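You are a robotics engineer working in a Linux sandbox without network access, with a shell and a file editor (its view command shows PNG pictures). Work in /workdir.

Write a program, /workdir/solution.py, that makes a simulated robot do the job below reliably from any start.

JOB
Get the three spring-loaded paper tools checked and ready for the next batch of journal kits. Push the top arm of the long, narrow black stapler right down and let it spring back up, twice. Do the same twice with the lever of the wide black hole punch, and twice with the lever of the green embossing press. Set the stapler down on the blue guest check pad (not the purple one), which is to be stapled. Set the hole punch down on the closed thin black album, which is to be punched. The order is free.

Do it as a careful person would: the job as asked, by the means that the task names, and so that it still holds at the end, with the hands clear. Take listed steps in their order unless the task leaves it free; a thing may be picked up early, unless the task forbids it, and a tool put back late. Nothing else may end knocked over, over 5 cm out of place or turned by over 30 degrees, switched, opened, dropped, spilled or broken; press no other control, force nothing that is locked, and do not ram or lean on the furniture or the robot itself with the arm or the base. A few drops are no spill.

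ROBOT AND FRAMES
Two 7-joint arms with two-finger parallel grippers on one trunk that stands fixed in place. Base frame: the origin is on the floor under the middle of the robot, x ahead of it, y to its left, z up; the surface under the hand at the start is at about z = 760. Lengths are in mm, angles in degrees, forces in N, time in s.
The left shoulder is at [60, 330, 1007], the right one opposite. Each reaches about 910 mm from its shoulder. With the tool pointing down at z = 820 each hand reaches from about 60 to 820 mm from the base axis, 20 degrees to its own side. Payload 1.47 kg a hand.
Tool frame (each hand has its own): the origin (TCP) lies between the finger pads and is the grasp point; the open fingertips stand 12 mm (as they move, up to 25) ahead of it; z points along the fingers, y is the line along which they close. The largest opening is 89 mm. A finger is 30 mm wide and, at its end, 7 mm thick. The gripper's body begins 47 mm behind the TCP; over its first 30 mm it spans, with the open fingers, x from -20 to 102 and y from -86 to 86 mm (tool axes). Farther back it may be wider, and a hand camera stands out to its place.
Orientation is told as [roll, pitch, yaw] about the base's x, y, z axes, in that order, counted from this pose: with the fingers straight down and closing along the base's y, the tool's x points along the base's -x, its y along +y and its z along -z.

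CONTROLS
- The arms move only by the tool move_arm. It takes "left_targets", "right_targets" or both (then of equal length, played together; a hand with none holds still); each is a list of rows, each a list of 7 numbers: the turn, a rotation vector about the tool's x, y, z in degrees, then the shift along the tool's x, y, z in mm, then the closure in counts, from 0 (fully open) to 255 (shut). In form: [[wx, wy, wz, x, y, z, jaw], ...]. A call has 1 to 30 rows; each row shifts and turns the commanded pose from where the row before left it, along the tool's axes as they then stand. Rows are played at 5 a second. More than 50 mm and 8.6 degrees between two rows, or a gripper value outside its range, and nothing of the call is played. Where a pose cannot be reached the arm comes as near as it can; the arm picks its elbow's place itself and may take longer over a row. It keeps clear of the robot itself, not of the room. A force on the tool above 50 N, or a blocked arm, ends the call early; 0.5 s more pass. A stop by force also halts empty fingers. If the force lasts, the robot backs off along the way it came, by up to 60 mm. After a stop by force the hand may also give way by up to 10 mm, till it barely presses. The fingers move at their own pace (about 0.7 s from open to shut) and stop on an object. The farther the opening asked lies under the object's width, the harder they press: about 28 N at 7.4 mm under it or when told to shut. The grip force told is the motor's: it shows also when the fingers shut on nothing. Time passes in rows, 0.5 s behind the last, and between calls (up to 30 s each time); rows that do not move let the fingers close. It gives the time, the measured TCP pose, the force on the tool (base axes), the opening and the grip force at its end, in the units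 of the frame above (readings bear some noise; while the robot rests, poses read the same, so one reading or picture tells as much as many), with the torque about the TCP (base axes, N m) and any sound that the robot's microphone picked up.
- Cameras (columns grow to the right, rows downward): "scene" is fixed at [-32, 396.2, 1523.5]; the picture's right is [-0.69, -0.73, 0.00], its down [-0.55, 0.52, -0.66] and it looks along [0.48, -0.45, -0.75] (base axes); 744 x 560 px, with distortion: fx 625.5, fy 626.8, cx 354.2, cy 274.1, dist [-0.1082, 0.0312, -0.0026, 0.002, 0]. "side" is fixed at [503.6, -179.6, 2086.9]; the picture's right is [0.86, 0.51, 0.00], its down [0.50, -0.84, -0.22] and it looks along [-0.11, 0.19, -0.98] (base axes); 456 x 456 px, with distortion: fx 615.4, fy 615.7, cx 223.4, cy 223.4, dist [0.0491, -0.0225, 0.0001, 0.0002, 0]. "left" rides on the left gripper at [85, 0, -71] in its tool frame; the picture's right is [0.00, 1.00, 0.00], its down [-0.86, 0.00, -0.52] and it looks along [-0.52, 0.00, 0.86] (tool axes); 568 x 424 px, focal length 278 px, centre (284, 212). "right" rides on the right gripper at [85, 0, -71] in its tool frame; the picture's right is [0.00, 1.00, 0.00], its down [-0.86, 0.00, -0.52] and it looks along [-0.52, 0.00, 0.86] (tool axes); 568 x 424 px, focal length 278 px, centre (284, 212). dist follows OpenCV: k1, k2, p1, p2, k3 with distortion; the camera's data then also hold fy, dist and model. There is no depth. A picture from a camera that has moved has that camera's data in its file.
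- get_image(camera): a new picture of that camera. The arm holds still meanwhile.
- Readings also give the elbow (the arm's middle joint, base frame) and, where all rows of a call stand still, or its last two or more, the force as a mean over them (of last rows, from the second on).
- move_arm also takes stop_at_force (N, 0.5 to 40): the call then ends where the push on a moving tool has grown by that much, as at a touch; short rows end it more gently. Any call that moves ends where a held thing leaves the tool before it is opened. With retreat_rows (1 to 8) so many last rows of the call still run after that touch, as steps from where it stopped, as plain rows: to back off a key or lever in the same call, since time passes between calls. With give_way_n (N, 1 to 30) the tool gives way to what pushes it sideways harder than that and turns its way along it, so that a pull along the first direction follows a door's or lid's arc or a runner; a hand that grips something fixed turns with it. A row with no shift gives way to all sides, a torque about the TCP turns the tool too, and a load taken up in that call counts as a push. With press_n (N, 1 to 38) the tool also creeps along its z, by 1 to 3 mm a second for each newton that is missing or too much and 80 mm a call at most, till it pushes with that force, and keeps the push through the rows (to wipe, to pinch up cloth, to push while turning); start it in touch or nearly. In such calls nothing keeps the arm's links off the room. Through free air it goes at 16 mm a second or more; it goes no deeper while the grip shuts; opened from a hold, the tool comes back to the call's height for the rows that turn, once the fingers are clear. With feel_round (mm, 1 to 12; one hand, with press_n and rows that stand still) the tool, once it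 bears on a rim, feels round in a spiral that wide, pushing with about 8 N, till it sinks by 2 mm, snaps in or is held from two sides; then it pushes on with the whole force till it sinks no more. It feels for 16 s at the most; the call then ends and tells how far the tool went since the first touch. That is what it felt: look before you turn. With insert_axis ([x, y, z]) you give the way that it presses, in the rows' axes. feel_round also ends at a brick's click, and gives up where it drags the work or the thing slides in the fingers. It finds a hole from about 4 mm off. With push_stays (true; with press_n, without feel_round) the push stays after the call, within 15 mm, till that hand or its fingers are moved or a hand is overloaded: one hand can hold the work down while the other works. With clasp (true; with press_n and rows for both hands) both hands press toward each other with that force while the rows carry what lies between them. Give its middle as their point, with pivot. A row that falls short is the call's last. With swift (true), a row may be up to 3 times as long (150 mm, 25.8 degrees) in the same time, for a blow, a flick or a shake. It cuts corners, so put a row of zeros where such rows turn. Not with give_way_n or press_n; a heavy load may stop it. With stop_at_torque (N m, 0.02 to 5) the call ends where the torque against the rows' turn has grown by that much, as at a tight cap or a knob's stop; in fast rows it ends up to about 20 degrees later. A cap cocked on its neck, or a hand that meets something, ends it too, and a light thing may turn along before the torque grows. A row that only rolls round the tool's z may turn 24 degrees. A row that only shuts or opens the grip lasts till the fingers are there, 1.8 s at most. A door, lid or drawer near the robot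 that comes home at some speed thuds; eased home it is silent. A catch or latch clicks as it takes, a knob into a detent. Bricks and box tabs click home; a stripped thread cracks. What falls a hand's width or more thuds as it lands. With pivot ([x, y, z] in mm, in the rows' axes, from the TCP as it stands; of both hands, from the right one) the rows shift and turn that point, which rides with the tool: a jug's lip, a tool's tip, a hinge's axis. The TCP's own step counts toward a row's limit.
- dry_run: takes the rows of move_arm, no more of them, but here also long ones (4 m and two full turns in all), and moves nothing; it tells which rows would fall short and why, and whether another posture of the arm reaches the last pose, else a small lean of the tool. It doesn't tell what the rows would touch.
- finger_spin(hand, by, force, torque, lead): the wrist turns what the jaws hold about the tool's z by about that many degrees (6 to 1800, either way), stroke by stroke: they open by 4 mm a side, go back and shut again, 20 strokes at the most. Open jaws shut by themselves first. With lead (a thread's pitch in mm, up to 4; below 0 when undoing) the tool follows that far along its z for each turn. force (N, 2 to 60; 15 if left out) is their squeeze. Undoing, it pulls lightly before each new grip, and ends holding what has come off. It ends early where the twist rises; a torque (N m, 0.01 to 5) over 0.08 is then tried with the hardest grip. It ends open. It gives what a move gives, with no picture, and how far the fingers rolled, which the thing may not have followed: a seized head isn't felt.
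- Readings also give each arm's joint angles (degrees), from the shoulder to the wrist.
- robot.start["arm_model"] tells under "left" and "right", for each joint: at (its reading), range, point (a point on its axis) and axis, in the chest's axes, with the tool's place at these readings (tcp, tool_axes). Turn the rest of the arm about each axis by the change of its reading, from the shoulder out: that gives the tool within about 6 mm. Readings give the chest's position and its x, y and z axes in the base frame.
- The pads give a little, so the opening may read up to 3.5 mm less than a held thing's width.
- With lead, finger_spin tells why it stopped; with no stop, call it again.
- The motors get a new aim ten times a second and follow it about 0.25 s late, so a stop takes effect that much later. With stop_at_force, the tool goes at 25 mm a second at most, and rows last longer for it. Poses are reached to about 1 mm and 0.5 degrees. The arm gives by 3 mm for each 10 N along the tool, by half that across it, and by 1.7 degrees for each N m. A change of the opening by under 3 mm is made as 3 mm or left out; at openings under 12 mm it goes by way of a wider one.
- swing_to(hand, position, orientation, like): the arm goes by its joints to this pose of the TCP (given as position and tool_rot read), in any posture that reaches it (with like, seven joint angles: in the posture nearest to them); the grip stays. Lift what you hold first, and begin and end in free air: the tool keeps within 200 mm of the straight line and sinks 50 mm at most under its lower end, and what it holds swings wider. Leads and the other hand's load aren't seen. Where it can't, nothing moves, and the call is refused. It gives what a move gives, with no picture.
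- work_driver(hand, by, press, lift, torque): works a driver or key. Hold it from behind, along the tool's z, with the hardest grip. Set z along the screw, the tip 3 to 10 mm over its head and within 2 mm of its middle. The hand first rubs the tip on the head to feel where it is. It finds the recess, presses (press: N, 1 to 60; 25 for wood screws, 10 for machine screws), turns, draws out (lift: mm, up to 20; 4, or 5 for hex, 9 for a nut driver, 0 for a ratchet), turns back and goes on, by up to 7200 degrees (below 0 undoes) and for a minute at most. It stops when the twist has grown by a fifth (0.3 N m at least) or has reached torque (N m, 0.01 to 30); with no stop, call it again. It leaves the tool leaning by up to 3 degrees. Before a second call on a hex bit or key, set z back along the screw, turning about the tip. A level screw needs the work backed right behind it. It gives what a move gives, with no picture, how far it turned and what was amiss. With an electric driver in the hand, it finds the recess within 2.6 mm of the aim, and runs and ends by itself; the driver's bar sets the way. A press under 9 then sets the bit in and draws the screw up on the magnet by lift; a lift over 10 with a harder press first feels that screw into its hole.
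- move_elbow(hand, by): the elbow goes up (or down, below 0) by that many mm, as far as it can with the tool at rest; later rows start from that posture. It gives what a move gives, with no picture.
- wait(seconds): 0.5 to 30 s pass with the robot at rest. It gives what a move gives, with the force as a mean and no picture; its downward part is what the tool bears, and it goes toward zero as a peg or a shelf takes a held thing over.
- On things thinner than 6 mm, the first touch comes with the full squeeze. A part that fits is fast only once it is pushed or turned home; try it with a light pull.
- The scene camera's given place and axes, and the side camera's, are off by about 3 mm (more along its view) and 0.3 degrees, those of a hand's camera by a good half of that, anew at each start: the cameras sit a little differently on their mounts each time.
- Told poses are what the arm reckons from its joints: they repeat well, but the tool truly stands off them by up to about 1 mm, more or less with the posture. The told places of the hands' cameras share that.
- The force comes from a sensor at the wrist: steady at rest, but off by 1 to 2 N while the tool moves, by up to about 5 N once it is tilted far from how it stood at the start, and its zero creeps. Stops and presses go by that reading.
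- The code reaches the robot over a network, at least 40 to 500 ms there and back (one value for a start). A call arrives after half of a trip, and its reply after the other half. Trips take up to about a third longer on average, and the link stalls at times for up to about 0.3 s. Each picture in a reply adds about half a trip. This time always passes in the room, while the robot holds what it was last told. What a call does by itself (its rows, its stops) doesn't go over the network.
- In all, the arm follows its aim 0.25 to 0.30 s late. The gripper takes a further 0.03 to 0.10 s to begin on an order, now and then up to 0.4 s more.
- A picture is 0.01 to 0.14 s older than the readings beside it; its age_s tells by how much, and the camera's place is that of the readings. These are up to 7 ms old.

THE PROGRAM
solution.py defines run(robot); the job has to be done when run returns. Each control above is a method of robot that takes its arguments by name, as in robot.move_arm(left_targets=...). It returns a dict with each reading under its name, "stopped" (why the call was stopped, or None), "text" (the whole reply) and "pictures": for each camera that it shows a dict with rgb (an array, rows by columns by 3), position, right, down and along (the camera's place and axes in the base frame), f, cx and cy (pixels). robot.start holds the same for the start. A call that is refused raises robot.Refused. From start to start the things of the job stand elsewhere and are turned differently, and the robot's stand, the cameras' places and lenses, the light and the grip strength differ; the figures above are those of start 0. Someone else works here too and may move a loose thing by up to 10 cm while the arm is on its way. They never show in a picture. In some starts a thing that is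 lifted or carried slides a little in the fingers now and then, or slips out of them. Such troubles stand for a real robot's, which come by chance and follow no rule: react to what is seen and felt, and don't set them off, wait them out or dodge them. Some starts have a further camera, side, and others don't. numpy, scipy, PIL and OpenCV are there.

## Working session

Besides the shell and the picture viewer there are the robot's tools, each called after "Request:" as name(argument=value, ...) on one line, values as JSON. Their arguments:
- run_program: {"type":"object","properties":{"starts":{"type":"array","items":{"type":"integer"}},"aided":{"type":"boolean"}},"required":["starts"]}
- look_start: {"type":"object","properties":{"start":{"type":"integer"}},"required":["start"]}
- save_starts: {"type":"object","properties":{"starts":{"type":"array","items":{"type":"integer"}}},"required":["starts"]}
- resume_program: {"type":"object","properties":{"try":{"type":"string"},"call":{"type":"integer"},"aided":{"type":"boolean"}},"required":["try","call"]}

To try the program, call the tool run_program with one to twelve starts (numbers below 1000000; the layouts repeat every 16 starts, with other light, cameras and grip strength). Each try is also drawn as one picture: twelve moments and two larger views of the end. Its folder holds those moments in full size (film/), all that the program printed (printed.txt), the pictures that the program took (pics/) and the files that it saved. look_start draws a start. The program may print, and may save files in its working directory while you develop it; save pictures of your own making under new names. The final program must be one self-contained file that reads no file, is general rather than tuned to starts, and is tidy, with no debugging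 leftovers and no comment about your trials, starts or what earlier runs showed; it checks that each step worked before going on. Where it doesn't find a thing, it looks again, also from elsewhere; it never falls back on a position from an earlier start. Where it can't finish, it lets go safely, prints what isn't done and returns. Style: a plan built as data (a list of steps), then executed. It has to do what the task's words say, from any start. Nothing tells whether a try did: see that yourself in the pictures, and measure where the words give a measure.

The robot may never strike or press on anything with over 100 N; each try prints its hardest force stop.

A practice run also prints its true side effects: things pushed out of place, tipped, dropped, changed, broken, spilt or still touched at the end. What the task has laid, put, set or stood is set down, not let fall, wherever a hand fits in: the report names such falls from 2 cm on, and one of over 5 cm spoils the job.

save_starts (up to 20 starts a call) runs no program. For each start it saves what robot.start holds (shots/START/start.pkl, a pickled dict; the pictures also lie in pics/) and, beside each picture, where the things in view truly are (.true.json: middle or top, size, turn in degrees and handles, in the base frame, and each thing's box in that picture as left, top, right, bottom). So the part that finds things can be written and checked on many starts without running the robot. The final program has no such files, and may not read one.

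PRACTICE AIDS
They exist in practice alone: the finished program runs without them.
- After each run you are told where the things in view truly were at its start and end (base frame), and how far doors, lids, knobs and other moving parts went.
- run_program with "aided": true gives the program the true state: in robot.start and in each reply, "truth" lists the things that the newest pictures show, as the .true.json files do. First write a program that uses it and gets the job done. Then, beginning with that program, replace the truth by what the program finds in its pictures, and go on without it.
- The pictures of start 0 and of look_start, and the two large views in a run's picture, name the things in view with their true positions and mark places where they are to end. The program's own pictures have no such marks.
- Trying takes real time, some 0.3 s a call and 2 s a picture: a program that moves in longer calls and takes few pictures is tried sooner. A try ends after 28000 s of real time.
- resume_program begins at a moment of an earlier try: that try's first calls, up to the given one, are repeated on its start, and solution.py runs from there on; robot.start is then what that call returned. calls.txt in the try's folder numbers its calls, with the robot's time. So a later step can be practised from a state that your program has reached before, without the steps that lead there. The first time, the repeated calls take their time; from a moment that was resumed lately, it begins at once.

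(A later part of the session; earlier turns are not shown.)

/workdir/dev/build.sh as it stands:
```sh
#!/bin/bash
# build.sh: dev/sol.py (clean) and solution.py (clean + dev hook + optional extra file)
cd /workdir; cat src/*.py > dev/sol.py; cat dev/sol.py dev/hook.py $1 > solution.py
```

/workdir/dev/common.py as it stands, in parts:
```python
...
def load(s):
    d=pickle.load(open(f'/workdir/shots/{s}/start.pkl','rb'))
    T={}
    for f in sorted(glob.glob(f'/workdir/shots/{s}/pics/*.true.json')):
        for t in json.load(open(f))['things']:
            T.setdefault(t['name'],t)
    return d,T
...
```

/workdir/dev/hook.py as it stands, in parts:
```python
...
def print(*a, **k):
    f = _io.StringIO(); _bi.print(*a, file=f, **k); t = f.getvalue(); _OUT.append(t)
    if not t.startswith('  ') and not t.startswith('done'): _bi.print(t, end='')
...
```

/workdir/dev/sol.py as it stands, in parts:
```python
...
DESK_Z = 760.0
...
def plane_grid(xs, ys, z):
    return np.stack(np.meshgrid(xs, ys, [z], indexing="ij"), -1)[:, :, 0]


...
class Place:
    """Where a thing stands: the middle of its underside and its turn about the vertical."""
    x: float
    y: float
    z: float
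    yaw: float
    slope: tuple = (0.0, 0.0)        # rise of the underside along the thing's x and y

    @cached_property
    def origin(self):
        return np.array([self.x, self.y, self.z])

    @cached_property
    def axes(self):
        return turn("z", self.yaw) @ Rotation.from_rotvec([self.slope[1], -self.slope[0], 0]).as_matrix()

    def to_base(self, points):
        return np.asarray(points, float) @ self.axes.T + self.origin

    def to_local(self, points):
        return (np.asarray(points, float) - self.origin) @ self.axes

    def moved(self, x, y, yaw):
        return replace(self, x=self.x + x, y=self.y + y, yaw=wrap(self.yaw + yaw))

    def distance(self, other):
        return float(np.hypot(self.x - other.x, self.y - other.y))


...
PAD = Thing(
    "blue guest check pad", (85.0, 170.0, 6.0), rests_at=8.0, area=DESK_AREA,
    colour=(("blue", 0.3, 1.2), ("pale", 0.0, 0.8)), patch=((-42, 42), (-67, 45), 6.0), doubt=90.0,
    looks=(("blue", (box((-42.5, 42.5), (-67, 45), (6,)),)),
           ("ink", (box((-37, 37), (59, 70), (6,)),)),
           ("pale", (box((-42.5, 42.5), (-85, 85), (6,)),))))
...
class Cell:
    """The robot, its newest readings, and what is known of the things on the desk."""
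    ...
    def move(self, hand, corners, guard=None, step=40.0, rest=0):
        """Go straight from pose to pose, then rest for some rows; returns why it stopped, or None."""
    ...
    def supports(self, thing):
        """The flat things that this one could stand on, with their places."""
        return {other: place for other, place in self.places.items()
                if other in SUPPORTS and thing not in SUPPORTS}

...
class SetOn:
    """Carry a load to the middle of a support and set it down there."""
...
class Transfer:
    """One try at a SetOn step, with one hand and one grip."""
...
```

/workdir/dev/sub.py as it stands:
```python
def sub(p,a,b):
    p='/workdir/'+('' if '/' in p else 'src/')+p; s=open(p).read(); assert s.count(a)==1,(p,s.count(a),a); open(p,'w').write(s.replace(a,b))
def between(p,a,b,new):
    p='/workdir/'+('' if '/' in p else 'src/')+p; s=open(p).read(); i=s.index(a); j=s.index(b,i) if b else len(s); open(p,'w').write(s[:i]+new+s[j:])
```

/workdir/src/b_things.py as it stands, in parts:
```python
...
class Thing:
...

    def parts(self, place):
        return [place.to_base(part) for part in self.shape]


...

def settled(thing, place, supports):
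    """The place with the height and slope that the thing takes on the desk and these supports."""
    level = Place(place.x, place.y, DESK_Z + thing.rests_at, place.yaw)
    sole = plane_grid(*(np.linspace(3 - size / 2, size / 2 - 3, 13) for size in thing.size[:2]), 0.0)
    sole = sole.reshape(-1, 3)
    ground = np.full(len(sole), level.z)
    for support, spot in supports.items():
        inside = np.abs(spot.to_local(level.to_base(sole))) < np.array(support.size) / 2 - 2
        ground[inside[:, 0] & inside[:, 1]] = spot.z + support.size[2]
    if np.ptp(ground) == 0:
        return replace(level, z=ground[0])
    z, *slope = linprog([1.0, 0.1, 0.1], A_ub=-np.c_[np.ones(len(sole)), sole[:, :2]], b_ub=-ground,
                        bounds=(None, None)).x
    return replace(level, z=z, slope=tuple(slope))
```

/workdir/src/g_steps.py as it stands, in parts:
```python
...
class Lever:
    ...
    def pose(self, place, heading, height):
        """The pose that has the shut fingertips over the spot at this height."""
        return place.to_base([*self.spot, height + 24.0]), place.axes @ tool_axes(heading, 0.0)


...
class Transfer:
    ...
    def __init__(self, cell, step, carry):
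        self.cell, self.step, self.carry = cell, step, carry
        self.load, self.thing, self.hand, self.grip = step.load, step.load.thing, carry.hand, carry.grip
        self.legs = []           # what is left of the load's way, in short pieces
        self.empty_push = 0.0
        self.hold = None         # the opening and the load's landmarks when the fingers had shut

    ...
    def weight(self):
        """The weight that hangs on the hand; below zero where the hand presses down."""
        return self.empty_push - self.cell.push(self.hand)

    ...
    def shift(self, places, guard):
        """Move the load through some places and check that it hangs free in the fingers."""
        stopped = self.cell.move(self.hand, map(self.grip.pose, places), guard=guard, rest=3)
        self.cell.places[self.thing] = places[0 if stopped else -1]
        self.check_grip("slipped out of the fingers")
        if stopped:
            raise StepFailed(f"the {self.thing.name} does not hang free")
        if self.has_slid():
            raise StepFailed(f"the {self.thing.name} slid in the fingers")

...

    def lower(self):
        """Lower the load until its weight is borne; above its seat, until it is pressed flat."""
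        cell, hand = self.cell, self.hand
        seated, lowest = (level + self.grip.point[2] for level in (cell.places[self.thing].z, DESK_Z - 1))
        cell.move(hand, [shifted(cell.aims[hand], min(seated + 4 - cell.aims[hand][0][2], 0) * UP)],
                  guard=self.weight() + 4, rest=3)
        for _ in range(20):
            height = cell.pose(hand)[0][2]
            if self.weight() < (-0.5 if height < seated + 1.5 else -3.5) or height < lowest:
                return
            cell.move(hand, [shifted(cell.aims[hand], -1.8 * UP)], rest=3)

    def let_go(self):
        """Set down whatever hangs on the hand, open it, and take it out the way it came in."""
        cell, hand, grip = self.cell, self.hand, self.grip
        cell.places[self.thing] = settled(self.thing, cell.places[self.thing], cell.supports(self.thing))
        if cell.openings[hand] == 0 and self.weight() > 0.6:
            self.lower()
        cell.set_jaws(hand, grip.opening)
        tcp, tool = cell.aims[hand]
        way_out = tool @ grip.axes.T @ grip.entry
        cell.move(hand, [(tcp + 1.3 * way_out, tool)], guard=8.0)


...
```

```bash
cd /workdir/dev && python - <<'E'
from sub import *
sub('b_things.py','''def settled(thing, place, supports):
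    """The place with the height and slope that the thing takes on the desk and these supports."""
    level = Place(place.x, place.y, DESK_Z + thing.rests_at, place.yaw)
    sole = plane_grid(*(np.linspace(3 - size / 2, size / 2 - 3, 13) for size in thing.size[:2]), 0.0)
    sole = sole.reshape(-1, 3)
    ground = np.full(len(sole), level.z)
    for support, spot in supports.items():
        inside = np.abs(spot.to_local(level.to_base(sole))) < np.array(support.size) / 2 - 2
        ground[inside[:, 0] & inside[:, 1]] = spot.z + support.size[2]
    if np.ptp(ground) == 0:
        return replace(level, z=ground[0])
    z, *slope = linprog([1.0, 0.1, 0.1], A_ub=-np.c_[np.ones(len(sole)), sole[:, :2]], b_ub=-ground,
                        bounds=(None, None)).x
    return replace(level, z=z, slope=tuple(slope))
''','''def settled(thing, place, supports):
    """The place with the height and slope that the thing takes on the desk and these supports."""
    level = Place(place.x, place.y, DESK_Z + thing.rests_at, place.yaw)
    ground = np.full(len(thing.sole), level.z)
    for support, spot in supports.items():
        ground[support.spans(spot, level.to_base(thing.sole), -2)] = spot.z + support.size[2]
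    if np.ptp(ground) == 0:
        return replace(level, z=ground[0])
    plane = np.c_[np.ones(len(ground)), thing.sole[:, :2]]
    z, *slope = linprog([1.0, 0.1, 0.1], A_ub=-plane, b_ub=-ground, bounds=(None, None)).x
    return replace(level, z=z, slope=tuple(slope))


def on_an_edge(thing, place, supports):
    """Whether the thing, set down here, might tip off the edge of one of these supports."""
    return any(support.spans(spot, place.to_base(thing.sole), 15).any()
               and not support.spans(spot, place.origin, -15) for support, spot in supports.items())
''')
sub('b_things.py','''    def parts(self, place):
        return [place.to_base(part) for part in self.shape]
''','''    @cached_property
    def sole(self):
        """Points spread over the underside."""
        xs, ys = (np.linspace(3 - size / 2, size / 2 - 3, 13) for size in self.size[:2])
        return plane_grid(xs, ys, 0.0).reshape(-1, 3)

    def parts(self, place):
        return [place.to_base(part) for part in self.shape]

    def spans(self, place, points, margin):
        """Which points lie over the thing's footprint, widened by a margin."""
        return (np.abs(place.to_local(points)) < np.array(self.size) / 2 + margin)[..., :2].all(-1)
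''')
sub('g_steps.py','''        self.empty_push = 0.0
''','''        self.trail = []          # the places that it has passed
        self.empty_push = 0.0
''')
sub('g_steps.py','''        self.cell.places[self.thing] = places[0 if stopped else -1]
''','''        self.trail += places[:1] if stopped else places
        self.cell.places[self.thing] = self.trail[-1]
''')
sub('g_steps.py','''    def lower(self):''','''    def back_off(self):
        """Take the load back along its trail until it is over a place where it will stand flat."""
        cell, way = self.cell, []
        for place in reversed(self.trail):
            way.append(self.grip.pose(place))
            if not on_an_edge(self.thing, place, cell.supports(self.thing)):
                if len(way) > 1 and not cell.move(self.hand, way[1:], guard=5.0, rest=3):
                    cell.places[self.thing] = place
                return

    def lower(self):''')
sub('g_steps.py','''        cell.places[self.thing] = settled(self.thing, cell.places[self.thing], cell.supports(self.thing))
''','''        if self.weight() > 0.6 * self.load.weight:
            self.back_off()
        cell.places[self.thing] = settled(self.thing, cell.places[self.thing], cell.supports(self.thing))
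''')
E
./build.sh; sed -n '/^class Transfer/,/^# ----/p' ../src/g_steps.py
```

```text
class Transfer:
    """One try at a SetOn step, with one hand and one grip."""

    def __init__(self, cell, step, carry):
        self.cell, self.step, self.carry = cell, step, carry
        self.load, self.thing, self.hand, self.grip = step.load, step.load.thing, carry.hand, carry.grip
        self.legs = []           # what is left of the load's way, in short pieces
        self.trail = []          # the places that it has passed
        self.empty_push = 0.0
        self.hold = None         # the opening and the load's landmarks when the fingers had shut

    def approach(self):
        """Bring the open hand to where it enters the grip, looking at the load on the way."""
        cell, hand, grip = self.cell, self.hand, self.grip
        cell.bring_overhead(hand, grip.entry_pose(cell.places[self.thing]), self.carry.posture, grip.opening)
        place = cell.look_closely(hand, self.thing)
        entry = grip.entry_pose(place)
        self.plan_way(place, [entry, grip.pose(place)])
        cell.go(hand, [shifted(entry, max(SAFE_Z + 25 - entry[0][2], 0) * UP)], step=25.0)
        place = cell.look_closely(hand, self.thing)
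        cell.go(hand, [grip.entry_pose(place)], guard=6.0)
        if cell.look_closely(hand, self.thing).distance(place) < 5:
            cell.places[self.thing] = place      # the look from higher up is the more exact one
        return self

    def plan_way(self, start, way_in=()):
        """Find a clear way for the load, from the start to above the support, that the arm can follow."""
        cell, hand, grip, model = self.cell, self.hand, self.grip, self.cell.models[self.hand]
        track = model.follow(cell.joints(hand), line(cell.pose(hand), grip.pose(start)))
        goals, obstacles = self.step.goals(cell.places), cell.obstacles(self.thing)
        for angle in sorted(goals, key=lambda angle: abs(wrap(angle - self.carry.angle)))[:3]:
            goal = goals[angle][0]
            if track and hand_fits(grip, goal, obstacles):
                places = clear_route(model, track[-1], self.load, grip, start, goal, obstacles)[0]
                if places:
                    marks = [*places[::4], places[-1], goal]
                    cell.check_reach(hand, [*way_in, *map(grip.pose, marks), grip.entry_pose(goal)])
                    self.legs = [places[first:first + 2] for first in range(0, len(places), 2)]
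                    return
        raise OutOfReach(f"there is no clear way for the {self.thing.name}")

    def weight(self):
        """The weight that hangs on the hand; below zero where the hand presses down."""
        return self.empty_push - self.cell.push(self.hand)

    def check_grip(self, trouble):
        if abs(self.cell.width(self.hand) - self.grip.width) > 6:
            raise StepFailed(f"the {self.thing.name} {trouble}")

    def take(self):
        """Close the fingers on the load and lift it, checking its width and its weight."""
        cell, hand, place = self.cell, self.hand, self.cell.places[self.thing]
        cell.go(hand, [self.grip.entry_pose(place)], guard=7.0, rest=3)
        self.empty_push = cell.push(hand)
        cell.go(hand, [self.grip.pose(place)], guard=7.0)
        cell.set_jaws(hand, 0.0)
        self.check_grip("is not between the fingers")
        (view,) = cell.views([hand])
        self.hold = cell.width(hand), view.landmarks(self.thing.parts(place))
        self.shift([replace(place, z=place.z + 22)], guard=self.load.weight + 8)
        if self.weight() < 0.6 * self.load.weight:
            raise StepFailed(f"the weight of the {self.thing.name} is not felt")

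    def has_slid(self):
        """Whether the load now hangs otherwise, by the opening or by its edges in the hand's picture."""
        (width, landmarks), (view,) = self.hold, self.cell.views([self.hand])
        in_place = view.edge_maps("dark", self.load.play)[landmarks].mean()
        return abs(self.cell.width(self.hand) - width) > 0.9 or in_place < 0.58

    def shift(self, places, guard):
        """Move the load through some places and check that it hangs free in the fingers."""
        stopped = self.cell.move(self.hand, map(self.grip.pose, places), guard=guard, rest=3)
        self.trail += places[:1] if stopped else places
        self.cell.places[self.thing] = self.trail[-1]
        self.check_grip("slipped out of the fingers")
        if stopped:
            raise StepFailed(f"the {self.thing.name} does not hang free")
        if self.has_slid():
            raise StepFailed(f"the {self.thing.name} slid in the fingers")

    def bring(self):
        """Carry the load over the support, following the support if that has been moved meanwhile."""
        cell, support = self.cell, self.step.support
        for _ in range(4):
            aimed_at = cell.places[support]
            while self.legs and cell.places[support].distance(aimed_at) < 10:
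                before = cell.force(self.hand)
                self.shift(self.legs.pop(0), guard=5.0)
                change = cell.force(self.hand) - before
                if np.linalg.norm(change) > 1.3:
                    raise StepFailed(f"the {self.thing.name} touches something on its way")
                self.empty_push += change[2]      # the sensor's zero creeps
                if len(self.legs) in (0, 4):
                    cell.find(support, cell.views(cell.cameras))
            if cell.places[support].distance(aimed_at) < 10:
                return
            self.plan_way(replace(cell.places[self.thing], z=support.size[2] + cell.places[support].z))

    def back_off(self):
        """Take the load back along its trail until it is over a place where it will stand flat."""
        cell, way = self.cell, []
        for place in reversed(self.trail):
            way.append(self.grip.pose(place))
            if not on_an_edge(self.thing, place, cell.supports(self.thing)):
                if len(way) > 1 and not cell.move(self.hand, way[1:], guard=5.0, rest=3):
                    cell.places[self.thing] = place
                return

    def lower(self):
        """Lower the load until its weight is borne; above its seat, until it is pressed flat."""
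        cell, hand = self.cell, self.hand
        seated, lowest = (level + self.grip.point[2] for level in (cell.places[self.thing].z, DESK_Z - 1))
        cell.move(hand, [shifted(cell.aims[hand], min(seated + 4 - cell.aims[hand][0][2], 0) * UP)],
                  guard=self.weight() + 4, rest=3)
        for _ in range(20):
            height = cell.pose(hand)[0][2]
            if self.weight() < (-0.5 if height < seated + 1.5 else -3.5) or height < lowest:
                return
            cell.move(hand, [shifted(cell.aims[hand], -1.8 * UP)], rest=3)

    def let_go(self):
        """Set down whatever hangs on the hand, open it, and take it out the way it came in."""
        cell, hand, grip = self.cell, self.hand, self.grip
        if self.weight() > 0.6 * self.load.weight:
            self.back_off()
        cell.places[self.thing] = settled(self.thing, cell.places[self.thing], cell.supports(self.thing))
        if cell.openings[hand] == 0 and self.weight() > 0.6:
            self.lower()
        cell.set_jaws(hand, grip.opening)
        tcp, tool = cell.aims[hand]
        way_out = tool @ grip.axes.T @ grip.entry
        cell.move(hand, [(tcp + 1.3 * way_out, tool)], guard=8.0)


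# ---------------------------------------------------------------- the job
```

```bash
cd /workdir && cat > dev/inject.py <<'E'
_done = set()
_hs = Transfer.has_slid
def _has_slid2(self):
    r = _hs(self)
    c = self.cell
    if ('slide', self.thing) not in _done and on_an_edge(self.thing, c.places[self.thing], c.supports(self.thing)) and c.places[self.thing].distance(c.places[self.step.support]) < 85:
        _done.add(('slide', self.thing)); print('INJECT slide'); return True
    return r
Transfer.has_slid = _has_slid2
_car = SetOn.attempt
_loc = Cell.locate
def _locate(self, *wanted):
    _loc(self, *wanted)
    if len(wanted) == 2 and ('move', wanted[1]) not in _done:
        _done.add(('move', wanted[1])); print('INJECT move')
        self.places[wanted[1]] = self.places[wanted[1]].moved(*((-30, 60) if wanted[1] is PAD else (30, -60)), 12)
Cell.locate = _locate
E
dev/build.sh dev/inject.py
```

```text
(no output)
```

Request:
run_program(starts=[78,79,80,81], aided=true)

```text
start 78: the program ran to its end; ended at 448 s after 279 calls; force stops 0; side effects: none; picture: runs/018_start78/film.png
truly, at the start (base frame, mm): stapler arm middle [521.0, 447.0, 801.0], turned to -0.0 degrees (shut 0.0, open 9.0); hole punch lever middle [533.0, 287.0, 818.0], turned to -0.0 degrees (shut 0.0, open 16.0); embossing press lever middle [518.0, -130.0, 808.0], turned to -13.0 degrees (shut -13.0, open 0.0); stapler middle [520.0, 448.0, 776.0], turned -41.0 degrees; guest check pad middle [780.0, 153.0, 771.0], turned -126.0 degrees; hole punch middle [528.0, 278.0, 779.0], turned 153.0 degrees; black album middle [805.0, -30.0, 766.0], turned 108.0 degrees; embossing press middle [535.0, -130.0, 781.0], turned -90.0 degrees
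truly, at the end (base frame, mm): stapler arm middle [780.0, 151.0, 815.0], turned to -0.0 degrees (shut 0.0, open 9.0); hole punch lever middle [803.0, -23.0, 830.0], turned to -0.0 degrees (shut 0.0, open 16.0); embossing press lever middle [518.0, -130.0, 808.0], turned to -13.0 degrees (shut -13.0, open 0.0); stapler middle [781.0, 151.0, 790.0], turned 144.0 degrees; guest check pad middle [776.0, 156.0, 770.0], turned -126.0 degrees; hole punch middle [807.0, -32.0, 791.0], turned -161.0 degrees; black album middle [805.0, -30.0, 766.0], turned 108.0 degrees
truly, parts that move: stapler arm turns from 0 (shut) to 9 (open) degrees: -0 at the start, -0 to 9 on the way, -0 at the end; hole punch lever turns from 0 (shut) to 16 (open) degrees: -0 at the start, -0 to 16 on the way, -0 at the end; embossing press lever turns from -13 (shut) to 0 (open) degrees: -13 at the start, -13 to 0 on the way, -13 at the end; top check of the blue pad turns from 0 (shut) to 170 (open) degrees: -0 at the start, -0 to -0 on the way, -0 at the end; top check of the purple pad turns from 0 (shut) to 170 (open) degrees: -0 at the start, -0 to -0 on the way, -0 at the end; black album cover turns from 0 (shut) to 178 (open) degrees: -0 at the start, -0 to -0 on the way, -0 at the end; red marbled book cover turns from 0 (shut) to 178 (open) degrees: -0 at the start, -0 to -0 on the way, -0 at the end
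INJECT move
INJECT slide
set the stapler on the blue guest check pad: the stapler slid in the fingers
INJECT move
set the hole punch on the black album: there is no clear way for the hole punch

start 79: the program ran to its end; ended at 468 s after 251 calls; force stops 0; side effects: none; picture: runs/018_start79/film.png
truly, at the start (base frame, mm): stapler arm middle [392.0, 124.0, 801.0], turned to -0.0 degrees (shut 0.0, open 9.0); hole punch lever middle [402.0, -70.0, 818.0], turned to -0.0 degrees (shut 0.0, open 16.0); embossing press lever middle [368.0, -230.0, 808.0], turned to -13.0 degrees (shut -13.0, open 0.0); stapler middle [391.0, 125.0, 776.0], turned -67.0 degrees; guest check pad middle [630.0, 53.0, 771.0], turned -126.0 degrees; hole punch middle [408.0, -79.0, 779.0], turned -146.0 degrees; black album middle [670.0, -134.0, 766.0], turned 83.0 degrees; embossing press middle [385.0, -230.0, 781.0], turned -90.0 degrees; kraft backing card middle [575.0, -285.0, 760.0], turned -92.0 degrees; black album cover middle [670.0, -131.0, 771.0], turned to -0.0 degrees (shut 0.0, open 178.0); top check of the blue pad middle [625.0, 56.0, 774.0], turned to -0.0 degrees (shut 0.0, open 170.0); top check of the purple pad middle [633.0, 57.0, 767.0], turned to -0.0 degrees (shut 0.0, open 170.0); order card middle [700.0, -285.0, 760.0], turned -88.0 degrees; guest check pad middle [638.0, 55.0, 764.0], turned -115.0 degrees; framed journal card middle [575.0, -430.0, 760.0], turned -2.0 degrees
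truly, at the end (base frame, mm): stapler arm middle [632.0, 49.0, 815.0], turned to -0.0 degrees (shut 0.0, open 9.0); hole punch lever middle [659.0, -134.0, 830.0], turned to -0.0 degrees (shut 0.0, open 16.0); embossing press lever middle [368.0, -230.0, 808.0], turned to -13.0 degrees (shut -13.0, open 0.0); stapler middle [631.0, 50.0, 790.0], turned -36.0 degrees; guest check pad middle [630.0, 53.0, 770.0], turned -126.0 degrees; hole punch middle [669.0, -135.0, 791.0], turned -97.0 degrees; black album middle [670.0, -134.0, 766.0], turned 83.0 degrees; framed journal card middle [575.0, -430.0, 760.0], turned -2.0 degrees; embossing press middle [385.0, -230.0, 781.0], turned -90.0 degrees; manila tag card middle [624.0, 416.0, 768.0], turned -80.0 degrees; grey receipt card middle [624.0, 363.0, 769.0], turned -92.0 degrees; kraft backing card middle [575.0, -285.0, 760.0], turned -92.0 degrees
truly, parts that move: stapler arm turns from 0 (shut) to 9 (open) degrees: -0 at the start, -0 to 9 on the way, -0 at the end; hole punch lever turns from 0 (shut) to 16 (open) degrees: -0 at the start, -0 to 16 on the way, -0 at the end; embossing press lever turns from -13 (shut) to 0 (open) degrees: -13 at the start, -13 to 0 on the way, -13 at the end; black album cover turns from 0 (shut) to 178 (open) degrees: -0 at the start, -0 to -0 on the way, -0 at the end; top check of the blue pad turns from 0 (shut) to 170 (open) degrees: -0 at the start, -0 to -0 on the way, -0 at the end; top check of the purple pad turns from 0 (shut) to 170 (open) degrees: -0 at the start, -0 to -0 on the way, -0 at the end
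INJECT move
INJECT slide
set the stapler on the blue guest check pad: the stapler slid in the fingers
set the stapler on the blue guest check pad: the stapler is not between the fingers
INJECT move
set the hole punch on the black album: the hole punch slipped out of the fingers

start 80: the program ran to its end; ended at 290 s after 188 calls; force stops 0; side effects: none; picture: runs/018_start80/film.png
truly, at the start (base frame, mm): stapler arm middle [367.0, 240.0, 801.0], turned to -0.0 degrees (shut 0.0, open 9.0); hole punch lever middle [331.0, 59.0, 818.0], turned to -0.0 degrees (shut 0.0, open 16.0); embossing press lever middle [368.0, -230.0, 808.0], turned to -13.0 degrees (shut -13.0, open 0.0); stapler middle [368.0, 241.0, 776.0], turned -138.0 degrees; guest check pad middle [630.0, 53.0, 771.0], turned -126.0 degrees; hole punch middle [321.0, 62.0, 779.0], turned 73.0 degrees; black album middle [576.0, -84.0, 766.0], turned 88.0 degrees; black album cover middle [576.0, -81.0, 771.0], turned to -0.0 degrees (shut 0.0, open 178.0); embossing press middle [385.0, -230.0, 781.0], turned -90.0 degrees; sleigh envelope middle [604.0, 276.0, 765.0], turned -113.0 degrees; kraft backing card middle [575.0, -285.0, 760.0], turned -92.0 degrees; teddy bear envelope middle [643.0, 268.0, 766.0], turned -113.0 degrees; top check of the blue pad middle [625.0, 56.0, 774.0], turned to -0.0 degrees (shut 0.0, open 170.0); grey receipt card middle [624.0, 363.0, 769.0], turned -92.0 degrees; top check of the purple pad middle [633.0, 57.0, 767.0], turned to -0.0 degrees (shut 0.0, open 170.0); guest check pad middle [638.0, 55.0, 764.0], turned -115.0 degrees
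truly, at the end (base frame, mm): stapler arm middle [629.0, 54.0, 815.0], turned to -0.0 degrees (shut 0.0, open 9.0); hole punch lever middle [576.0, -94.0, 830.0], turned to -0.0 degrees (shut 0.0, open 16.0); embossing press lever middle [368.0, -230.0, 808.0], turned to -13.0 degrees (shut -13.0, open 0.0); stapler middle [628.0, 55.0, 790.0], turned -36.0 degrees; guest check pad middle [630.0, 53.0, 770.0], turned -126.0 degrees; hole punch middle [576.0, -84.0, 791.0], turned -3.0 degrees; black album middle [576.0, -84.0, 766.0], turned 88.0 degrees; framed journal card middle [575.0, -430.0, 760.0], turned -2.0 degrees; embossing press middle [385.0, -230.0, 781.0], turned -90.0 degrees; manila tag card middle [624.0, 416.0, 768.0], turned -80.0 degrees; grey receipt card middle [624.0, 363.0, 769.0], turned -92.0 degrees; kraft backing card middle [575.0, -285.0, 760.0], turned -92.0 degrees
truly, parts that move: stapler arm turns from 0 (shut) to 9 (open) degrees: -0 at the start, -0 to 9 on the way, -0 at the end; hole punch lever turns from 0 (shut) to 16 (open) degrees: -0 at the start, -0 to 16 on the way, -0 at the end; embossing press lever turns from -13 (shut) to 0 (open) degrees: -13 at the start, -13 to 0 on the way, -13 at the end; black album cover turns from 0 (shut) to 178 (open) degrees: -0 at the start, -0 to -0 on the way, -0 at the end; top check of the blue pad turns from 0 (shut) to 170 (open) degrees: -0 at the start, -0 to -0 on the way, -0 at the end; top check of the purple pad turns from 0 (shut) to 170 (open) degrees: -0 at the start, -0 to -0 on the way, -0 at the end
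INJECT move
INJECT move

start 81: the program ran to its end; ended at 405 s after 241 calls; force stops 0; side effects: none; picture: runs/018_start81/film.png
truly, at the start (base frame, mm): stapler arm middle [635.0, 114.0, 801.0], turned to -0.0 degrees (shut 0.0, open 9.0); hole punch lever middle [487.0, -198.0, 818.0], turned to -0.0 degrees (shut 0.0, open 16.0); embossing press lever middle [567.0, -330.0, 808.0], turned to -13.0 degrees (shut -13.0, open 0.0); stapler middle [636.0, 114.0, 776.0], turned 156.0 degrees; guest check pad middle [830.0, -47.0, 771.0], turned -126.0 degrees; hole punch middle [497.0, -195.0, 779.0], turned -73.0 degrees; black album middle [776.0, -184.0, 766.0], turned 88.0 degrees; embossing press middle [585.0, -330.0, 781.0], turned -90.0 degrees
truly, at the end (base frame, mm): stapler arm middle [830.0, -45.0, 815.0], turned to -0.0 degrees (shut 0.0, open 9.0); hole punch lever middle [767.0, -183.0, 830.0], turned to -0.0 degrees (shut 0.0, open 16.0); embossing press lever middle [568.0, -330.0, 808.0], turned to -13.0 degrees (shut -13.0, open 0.0); stapler middle [831.0, -45.0, 790.0], turned 145.0 degrees; guest check pad middle [830.0, -47.0, 770.0], turned -126.0 degrees; hole punch middle [777.0, -184.0, 791.0], turned -93.0 degrees; black album middle [776.0, -184.0, 766.0], turned 88.0 degrees; embossing press middle [585.0, -330.0, 781.0], turned -90.0 degrees
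truly, parts that move: stapler arm turns from 0 (shut) to 9 (open) degrees: -0 at the start, -0 to 9 on the way, -0 at the end; hole punch lever turns from 0 (shut) to 16 (open) degrees: -0 at the start, -0 to 16 on the way, -0 at the end; embossing press lever turns from -13 (shut) to 0 (open) degrees: -13 at the start, -13 to 0 on the way, -13 at the end; top check of the blue pad turns from 0 (shut) to 170 (open) degrees: -0 at the start, -0 to -0 on the way, -0 at the end; top check of the purple pad turns from 0 (shut) to 170 (open) degrees: -0 at the start, -0 to -0 on the way, -0 at the end; black album cover turns from 0 (shut) to 178 (open) degrees: -0 at the start, -0 to -0 on the way, -0 at the end
INJECT move
INJECT slide
set the stapler on the blue guest check pad: the stapler slid in the fingers
INJECT move
set the hole punch on the black album: the right hand was stopped: stopped in row 2 (right hand): the force on the tool changed by as much as was asked; the commanded pose now lies on the row's line, as far along as the tool got
```

```bash
cd /workdir; C='cut -c1-170'; F(){ sed 's/stopped in row.*got/STOP/; s/T=\[[^]]*\]//' | $C; }; echo == 78; grep -B3 -A8 "INJECT slide" runs/018_start78/dev.txt | F; grep -B14 "no clear way" runs/018_start78/dev.txt | F; echo == 79; grep -B5 "not between" runs/018_start79/dev.txt | F; grep -B8 -A9 "slipped out" runs/018_start79/dev.txt | F; echo == 81; grep -B6 "was stopped" runs/018_start81/dev.txt | F
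```

```text
== 78
  hold#45 0.80
   209.0 move_ l n=5 p=[747.7 214.4 838.7] F=[ 0.4 -0.2 -2.3]  w=35.1    | st [751. 212. 811.] y167 t1 f794
  hold#46 0.80
INJECT slide
   213.2 move_ l n=7 p=[716.2 272.4 838.5] F=[ 0.3 -0.2 -2.4]  w=35.1    | st [720. 272. 810.] y-170 t1 f794
   215.7 move_ l n=4 p=[716.4 272.7 809.5] F=[ 0.1 -0.4 -0.7]  w=35.1    | st [720. 272. 781.] y-169 t1 f765
   217.2 move_ l n=4 p=[716.1 272.6 807.6] F=[ 0.1 -0.3  0. ]  w=35.1    | st [720. 272. 780.] y-169 t1 f763
   218.6 move_ l n=4 p=[716.  272.6 806.1] F=[-0.3 -0.4  0.7]  w=35.1    | st [720. 272. 780.] y-169 t2 f761
   220.1 move_ l n=4 p=[716.1 272.4 804.7] F=[-0.2 -0.6  1.3]  w=35.1    | st [720. 272. 779.] y-169 t3 f760
   221.8 move_ l n=3 p=[716.2 272.8 803.3] F=[ 0.2 -0.2 -0.1]  w=72.0    | st [720. 273. 779.] y-168 t3 f760
   226.0 move_ l n=3 p=[690.2 266.8 887.9] F=[ 0.6 -0.2  0. ]  w=72.0   
set the stapler on the blue guest check pad: the stapler slid in the fingers
   344.9 move_ l n=5 p=[641.3  42.3 860.7] F=[ 0.2  0.  -4.4]  w=9.3    | ho [643.   7. 814.] y-173 t1 f794
  hold#86 0.80
   347.9 move_ l n=5 p=[670.4  25.5 861. ] F=[ 0.6 -0.1 -4.3]  w=9.3    | ho [674. -10. 814.] y-170 t1 f794
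  hold#87 0.80
   350.8 move_ l n=5 p=[700.    8.5 860.9] F=[ 0.3  0.  -4.3]  w=9.3    | ho [706. -26. 814.] y-166 t1 f795
  hold#88 0.80
  see#92 black alb v4 (804,-31,760,108) 0.91/0.79 err -0.7,-1.0,-0.3
   357.1 move_ l n=8 p=[626.4  50.4 860.4] F=[ 0.7 -0.2 -4.5]  w=9.3    | ho [627.  15. 814.] y-175 t1 f794
   359.5 move_ l n=4 p=[625.7  50.7 832.9] F=[ 0.3 -0.1 -4.4]  w=9.3    | ho [626.  15. 786.] y-175 t1 f766
   360.9 move_ l n=4 p=[625.8  50.7 831. ] F=[ 0.6 -0.4 -4.2]  w=9.3    | ho [626.  15. 785.] y-175 t1 f765
   362.4 move_ l n=4 p=[626.4  50.6 829. ] F=[ 0.4 -0.1 -4.2]  w=9.3    | ho [627.  15. 783.] y-175 t1 f763
   363.9 move_ l n=4 p=[626.3  50.6 827.4] F=[ 0.5 -0.3 -4.4]  w=9.3    | ho [627.  15. 781.] y-175 t1 f761
   365.4 move_ l n=3 p=[626.3  50.5 827.7] F=[ 0.6 -0.1 -0.2]  w=32.1    | ho [627.  17. 779.] y-175 t0 f760
   369.7 move_ l n=2 p=[620.5 119.9 844.3] F=[ 0.2 -0.3 -0.6]  w=32.1   
set the hole punch on the black album: there is no clear way for the hole punch
== 79
   252.0 move_ l n=4 p=[449.3 138.3 868.9] F=[-0.3  0.7  0. ]  w=72.3    | st [462. 119. 776.] y-53 t0 f760
   255.6 move_ l n=2 p=[461.7 121.4 803.7] F=[-0.7  0.5  0.2]  w=72.3    | st [500.  46. 776.] y-55 t0 f760
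   257.4 move_ l n=3 p=[461.3 121.4 803.6] F=[-0.8  0.1  0.3]  w=19.5    | st [505.  49. 776.] y-61 t0 f760
   259.2 move_ l n=3 p=[461.3 121.4 803.6] F=[-0.8  0.4  0.2]  w=72.3    | st [505.  49. 776.] y-61 t0 f760
   263.6 move_ l n=3 p=[445.3 143.3 888. ] F=[-0.5  0.2  0.3]  w=72.3   
set the stapler on the blue guest check pad: the stapler is not between the fingers
   361.9 move_ r n=3 p=[387.8 -53.  828.6] F=[0.5 0.5 0. ]  w=9.3    | ho [409. -81. 782.] y-146 t1 f762
   364.7 move_ r n=4 p=[387.9 -53.3 850.7] F=[ 0.6  0.3 -3.9]  w=9.3    | ho [409. -81. 804.] y-146 t1 f784
  hold#71 0.80
   367.7 move_ r n=5 p=[402.1 -60.7 861.4] F=[ 0.5  0.3 -3.7]  w=9.3    | ho [425. -87. 815.] y-143 t1 f795
  hold#72 0.80
   369.8 move_ r n=5 p=[409.5 -64.2 861.8] F=[0.5 0.2 0. ]  w=0.0  STOP 
   371.4 move_ r n=3 p=[409.5 -64.4 861.4] F=[0.2 0.1 1.9]  w=31.7    | ho [ 457. -111.  779.] y-158 t0 f760
   375.1 move_ r n=2 p=[364.7 -10.8 878.4] F=[0.6 0.2 0. ]  w=32.0   
set the hole punch on the black album: the hole punch slipped out of the fingers
   377.0 move_ r n=5 p=[364.5 -11.4 979.3] F=[ 0.5  0.4 -0.1]  w=32.0   
   380.3 swing r n=0 p=[ 379.7 -450.5 1130.1] F=[0.7 0.6 0.3]  w=32.0 [ -46.  -27.  -10.  133.   54.   94. -111.]  
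   382.5 move_ r n=3 p=[ 380.3 -449.7 1130.1] F=[0.5 0.7 0.6]  w=88.3   
  see#76 black alb v4 (669,-136,760,83) 0.98/0.50 err -0.9,-1.9,0.4
  see#76 blue gues v4 (627,52,768,-126) 1.00/0.52 err -2.8,-0.9,0.2
  see#76 embossing v4 (384,-235,760,-90) 0.71/0.40 err -0.7,-4.5,0.2
  see#76 hole punc v4 (457,-113,760,-158) 0.83/0.55 err -0.1,-2.2,0.5
  see#76 stapler v4 (630,49,774,-36) 0.99/0.77 err -0.8,-1.4,0.2
   395.3 swing r n=0 p=[422.4 -31.4 980.2] F=[0.6 0.5 0. ]  w=88.3 [ 70.  35.  -7.  89. -50. 112.  46.]  
== 81
  see#70 hole punc v1 (497,-195,760,-72) 0.50/0.18 err -0.5,0.1,1.0
   302.9 move_ r n=2 p=[ 414.8 -221.2  842.4] F=[-3.2  0.5 -1.2]  w=31.6    | ho [ 498. -195.  779.] y-73 t0 f760
  see#71 hole punc v1 (498,-193,760,-73) 0.69/0.28 err -0.4,2.3,-0.1
   305.0 move_ r n=4 p=[ 414.7 -221.3  842.5] F=[-3.   0.4 -1.2]  w=31.6    | ho [ 498. -195.  779.] y-73 t0 f760
   308.2 move_ r n=2 p=[ 465.2 -206.4  829.6] F=[-3.2  0.5 -1. ]  w=31.6  STOP  | ho [ 498. -195.  779.] y-73 t0 f760
   311.7 move_ r n=2 p=[ 398.9 -226.6  846.4] F=[-3.1  0.3 -1.5]  w=31.6   
set the hole punch on the black album: the right hand was stopped: STOP
```

```bash
cd /workdir; cat dev/build.sh; wc -l src/*.py
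```

```text
#!/bin/bash
# build.sh: dev/sol.py (clean) and solution.py (clean + dev hook + optional extra file)
cd /workdir; cat src/*.py > dev/sol.py; cat dev/sol.py dev/hook.py $1 > solution.py
  111 src/a_head.py
  107 src/b_things.py
  134 src/c_arm.py
  250 src/d_see.py
  209 src/e_plan.py
  230 src/f_cell.py
  327 src/g_steps.py
 1368 total
```

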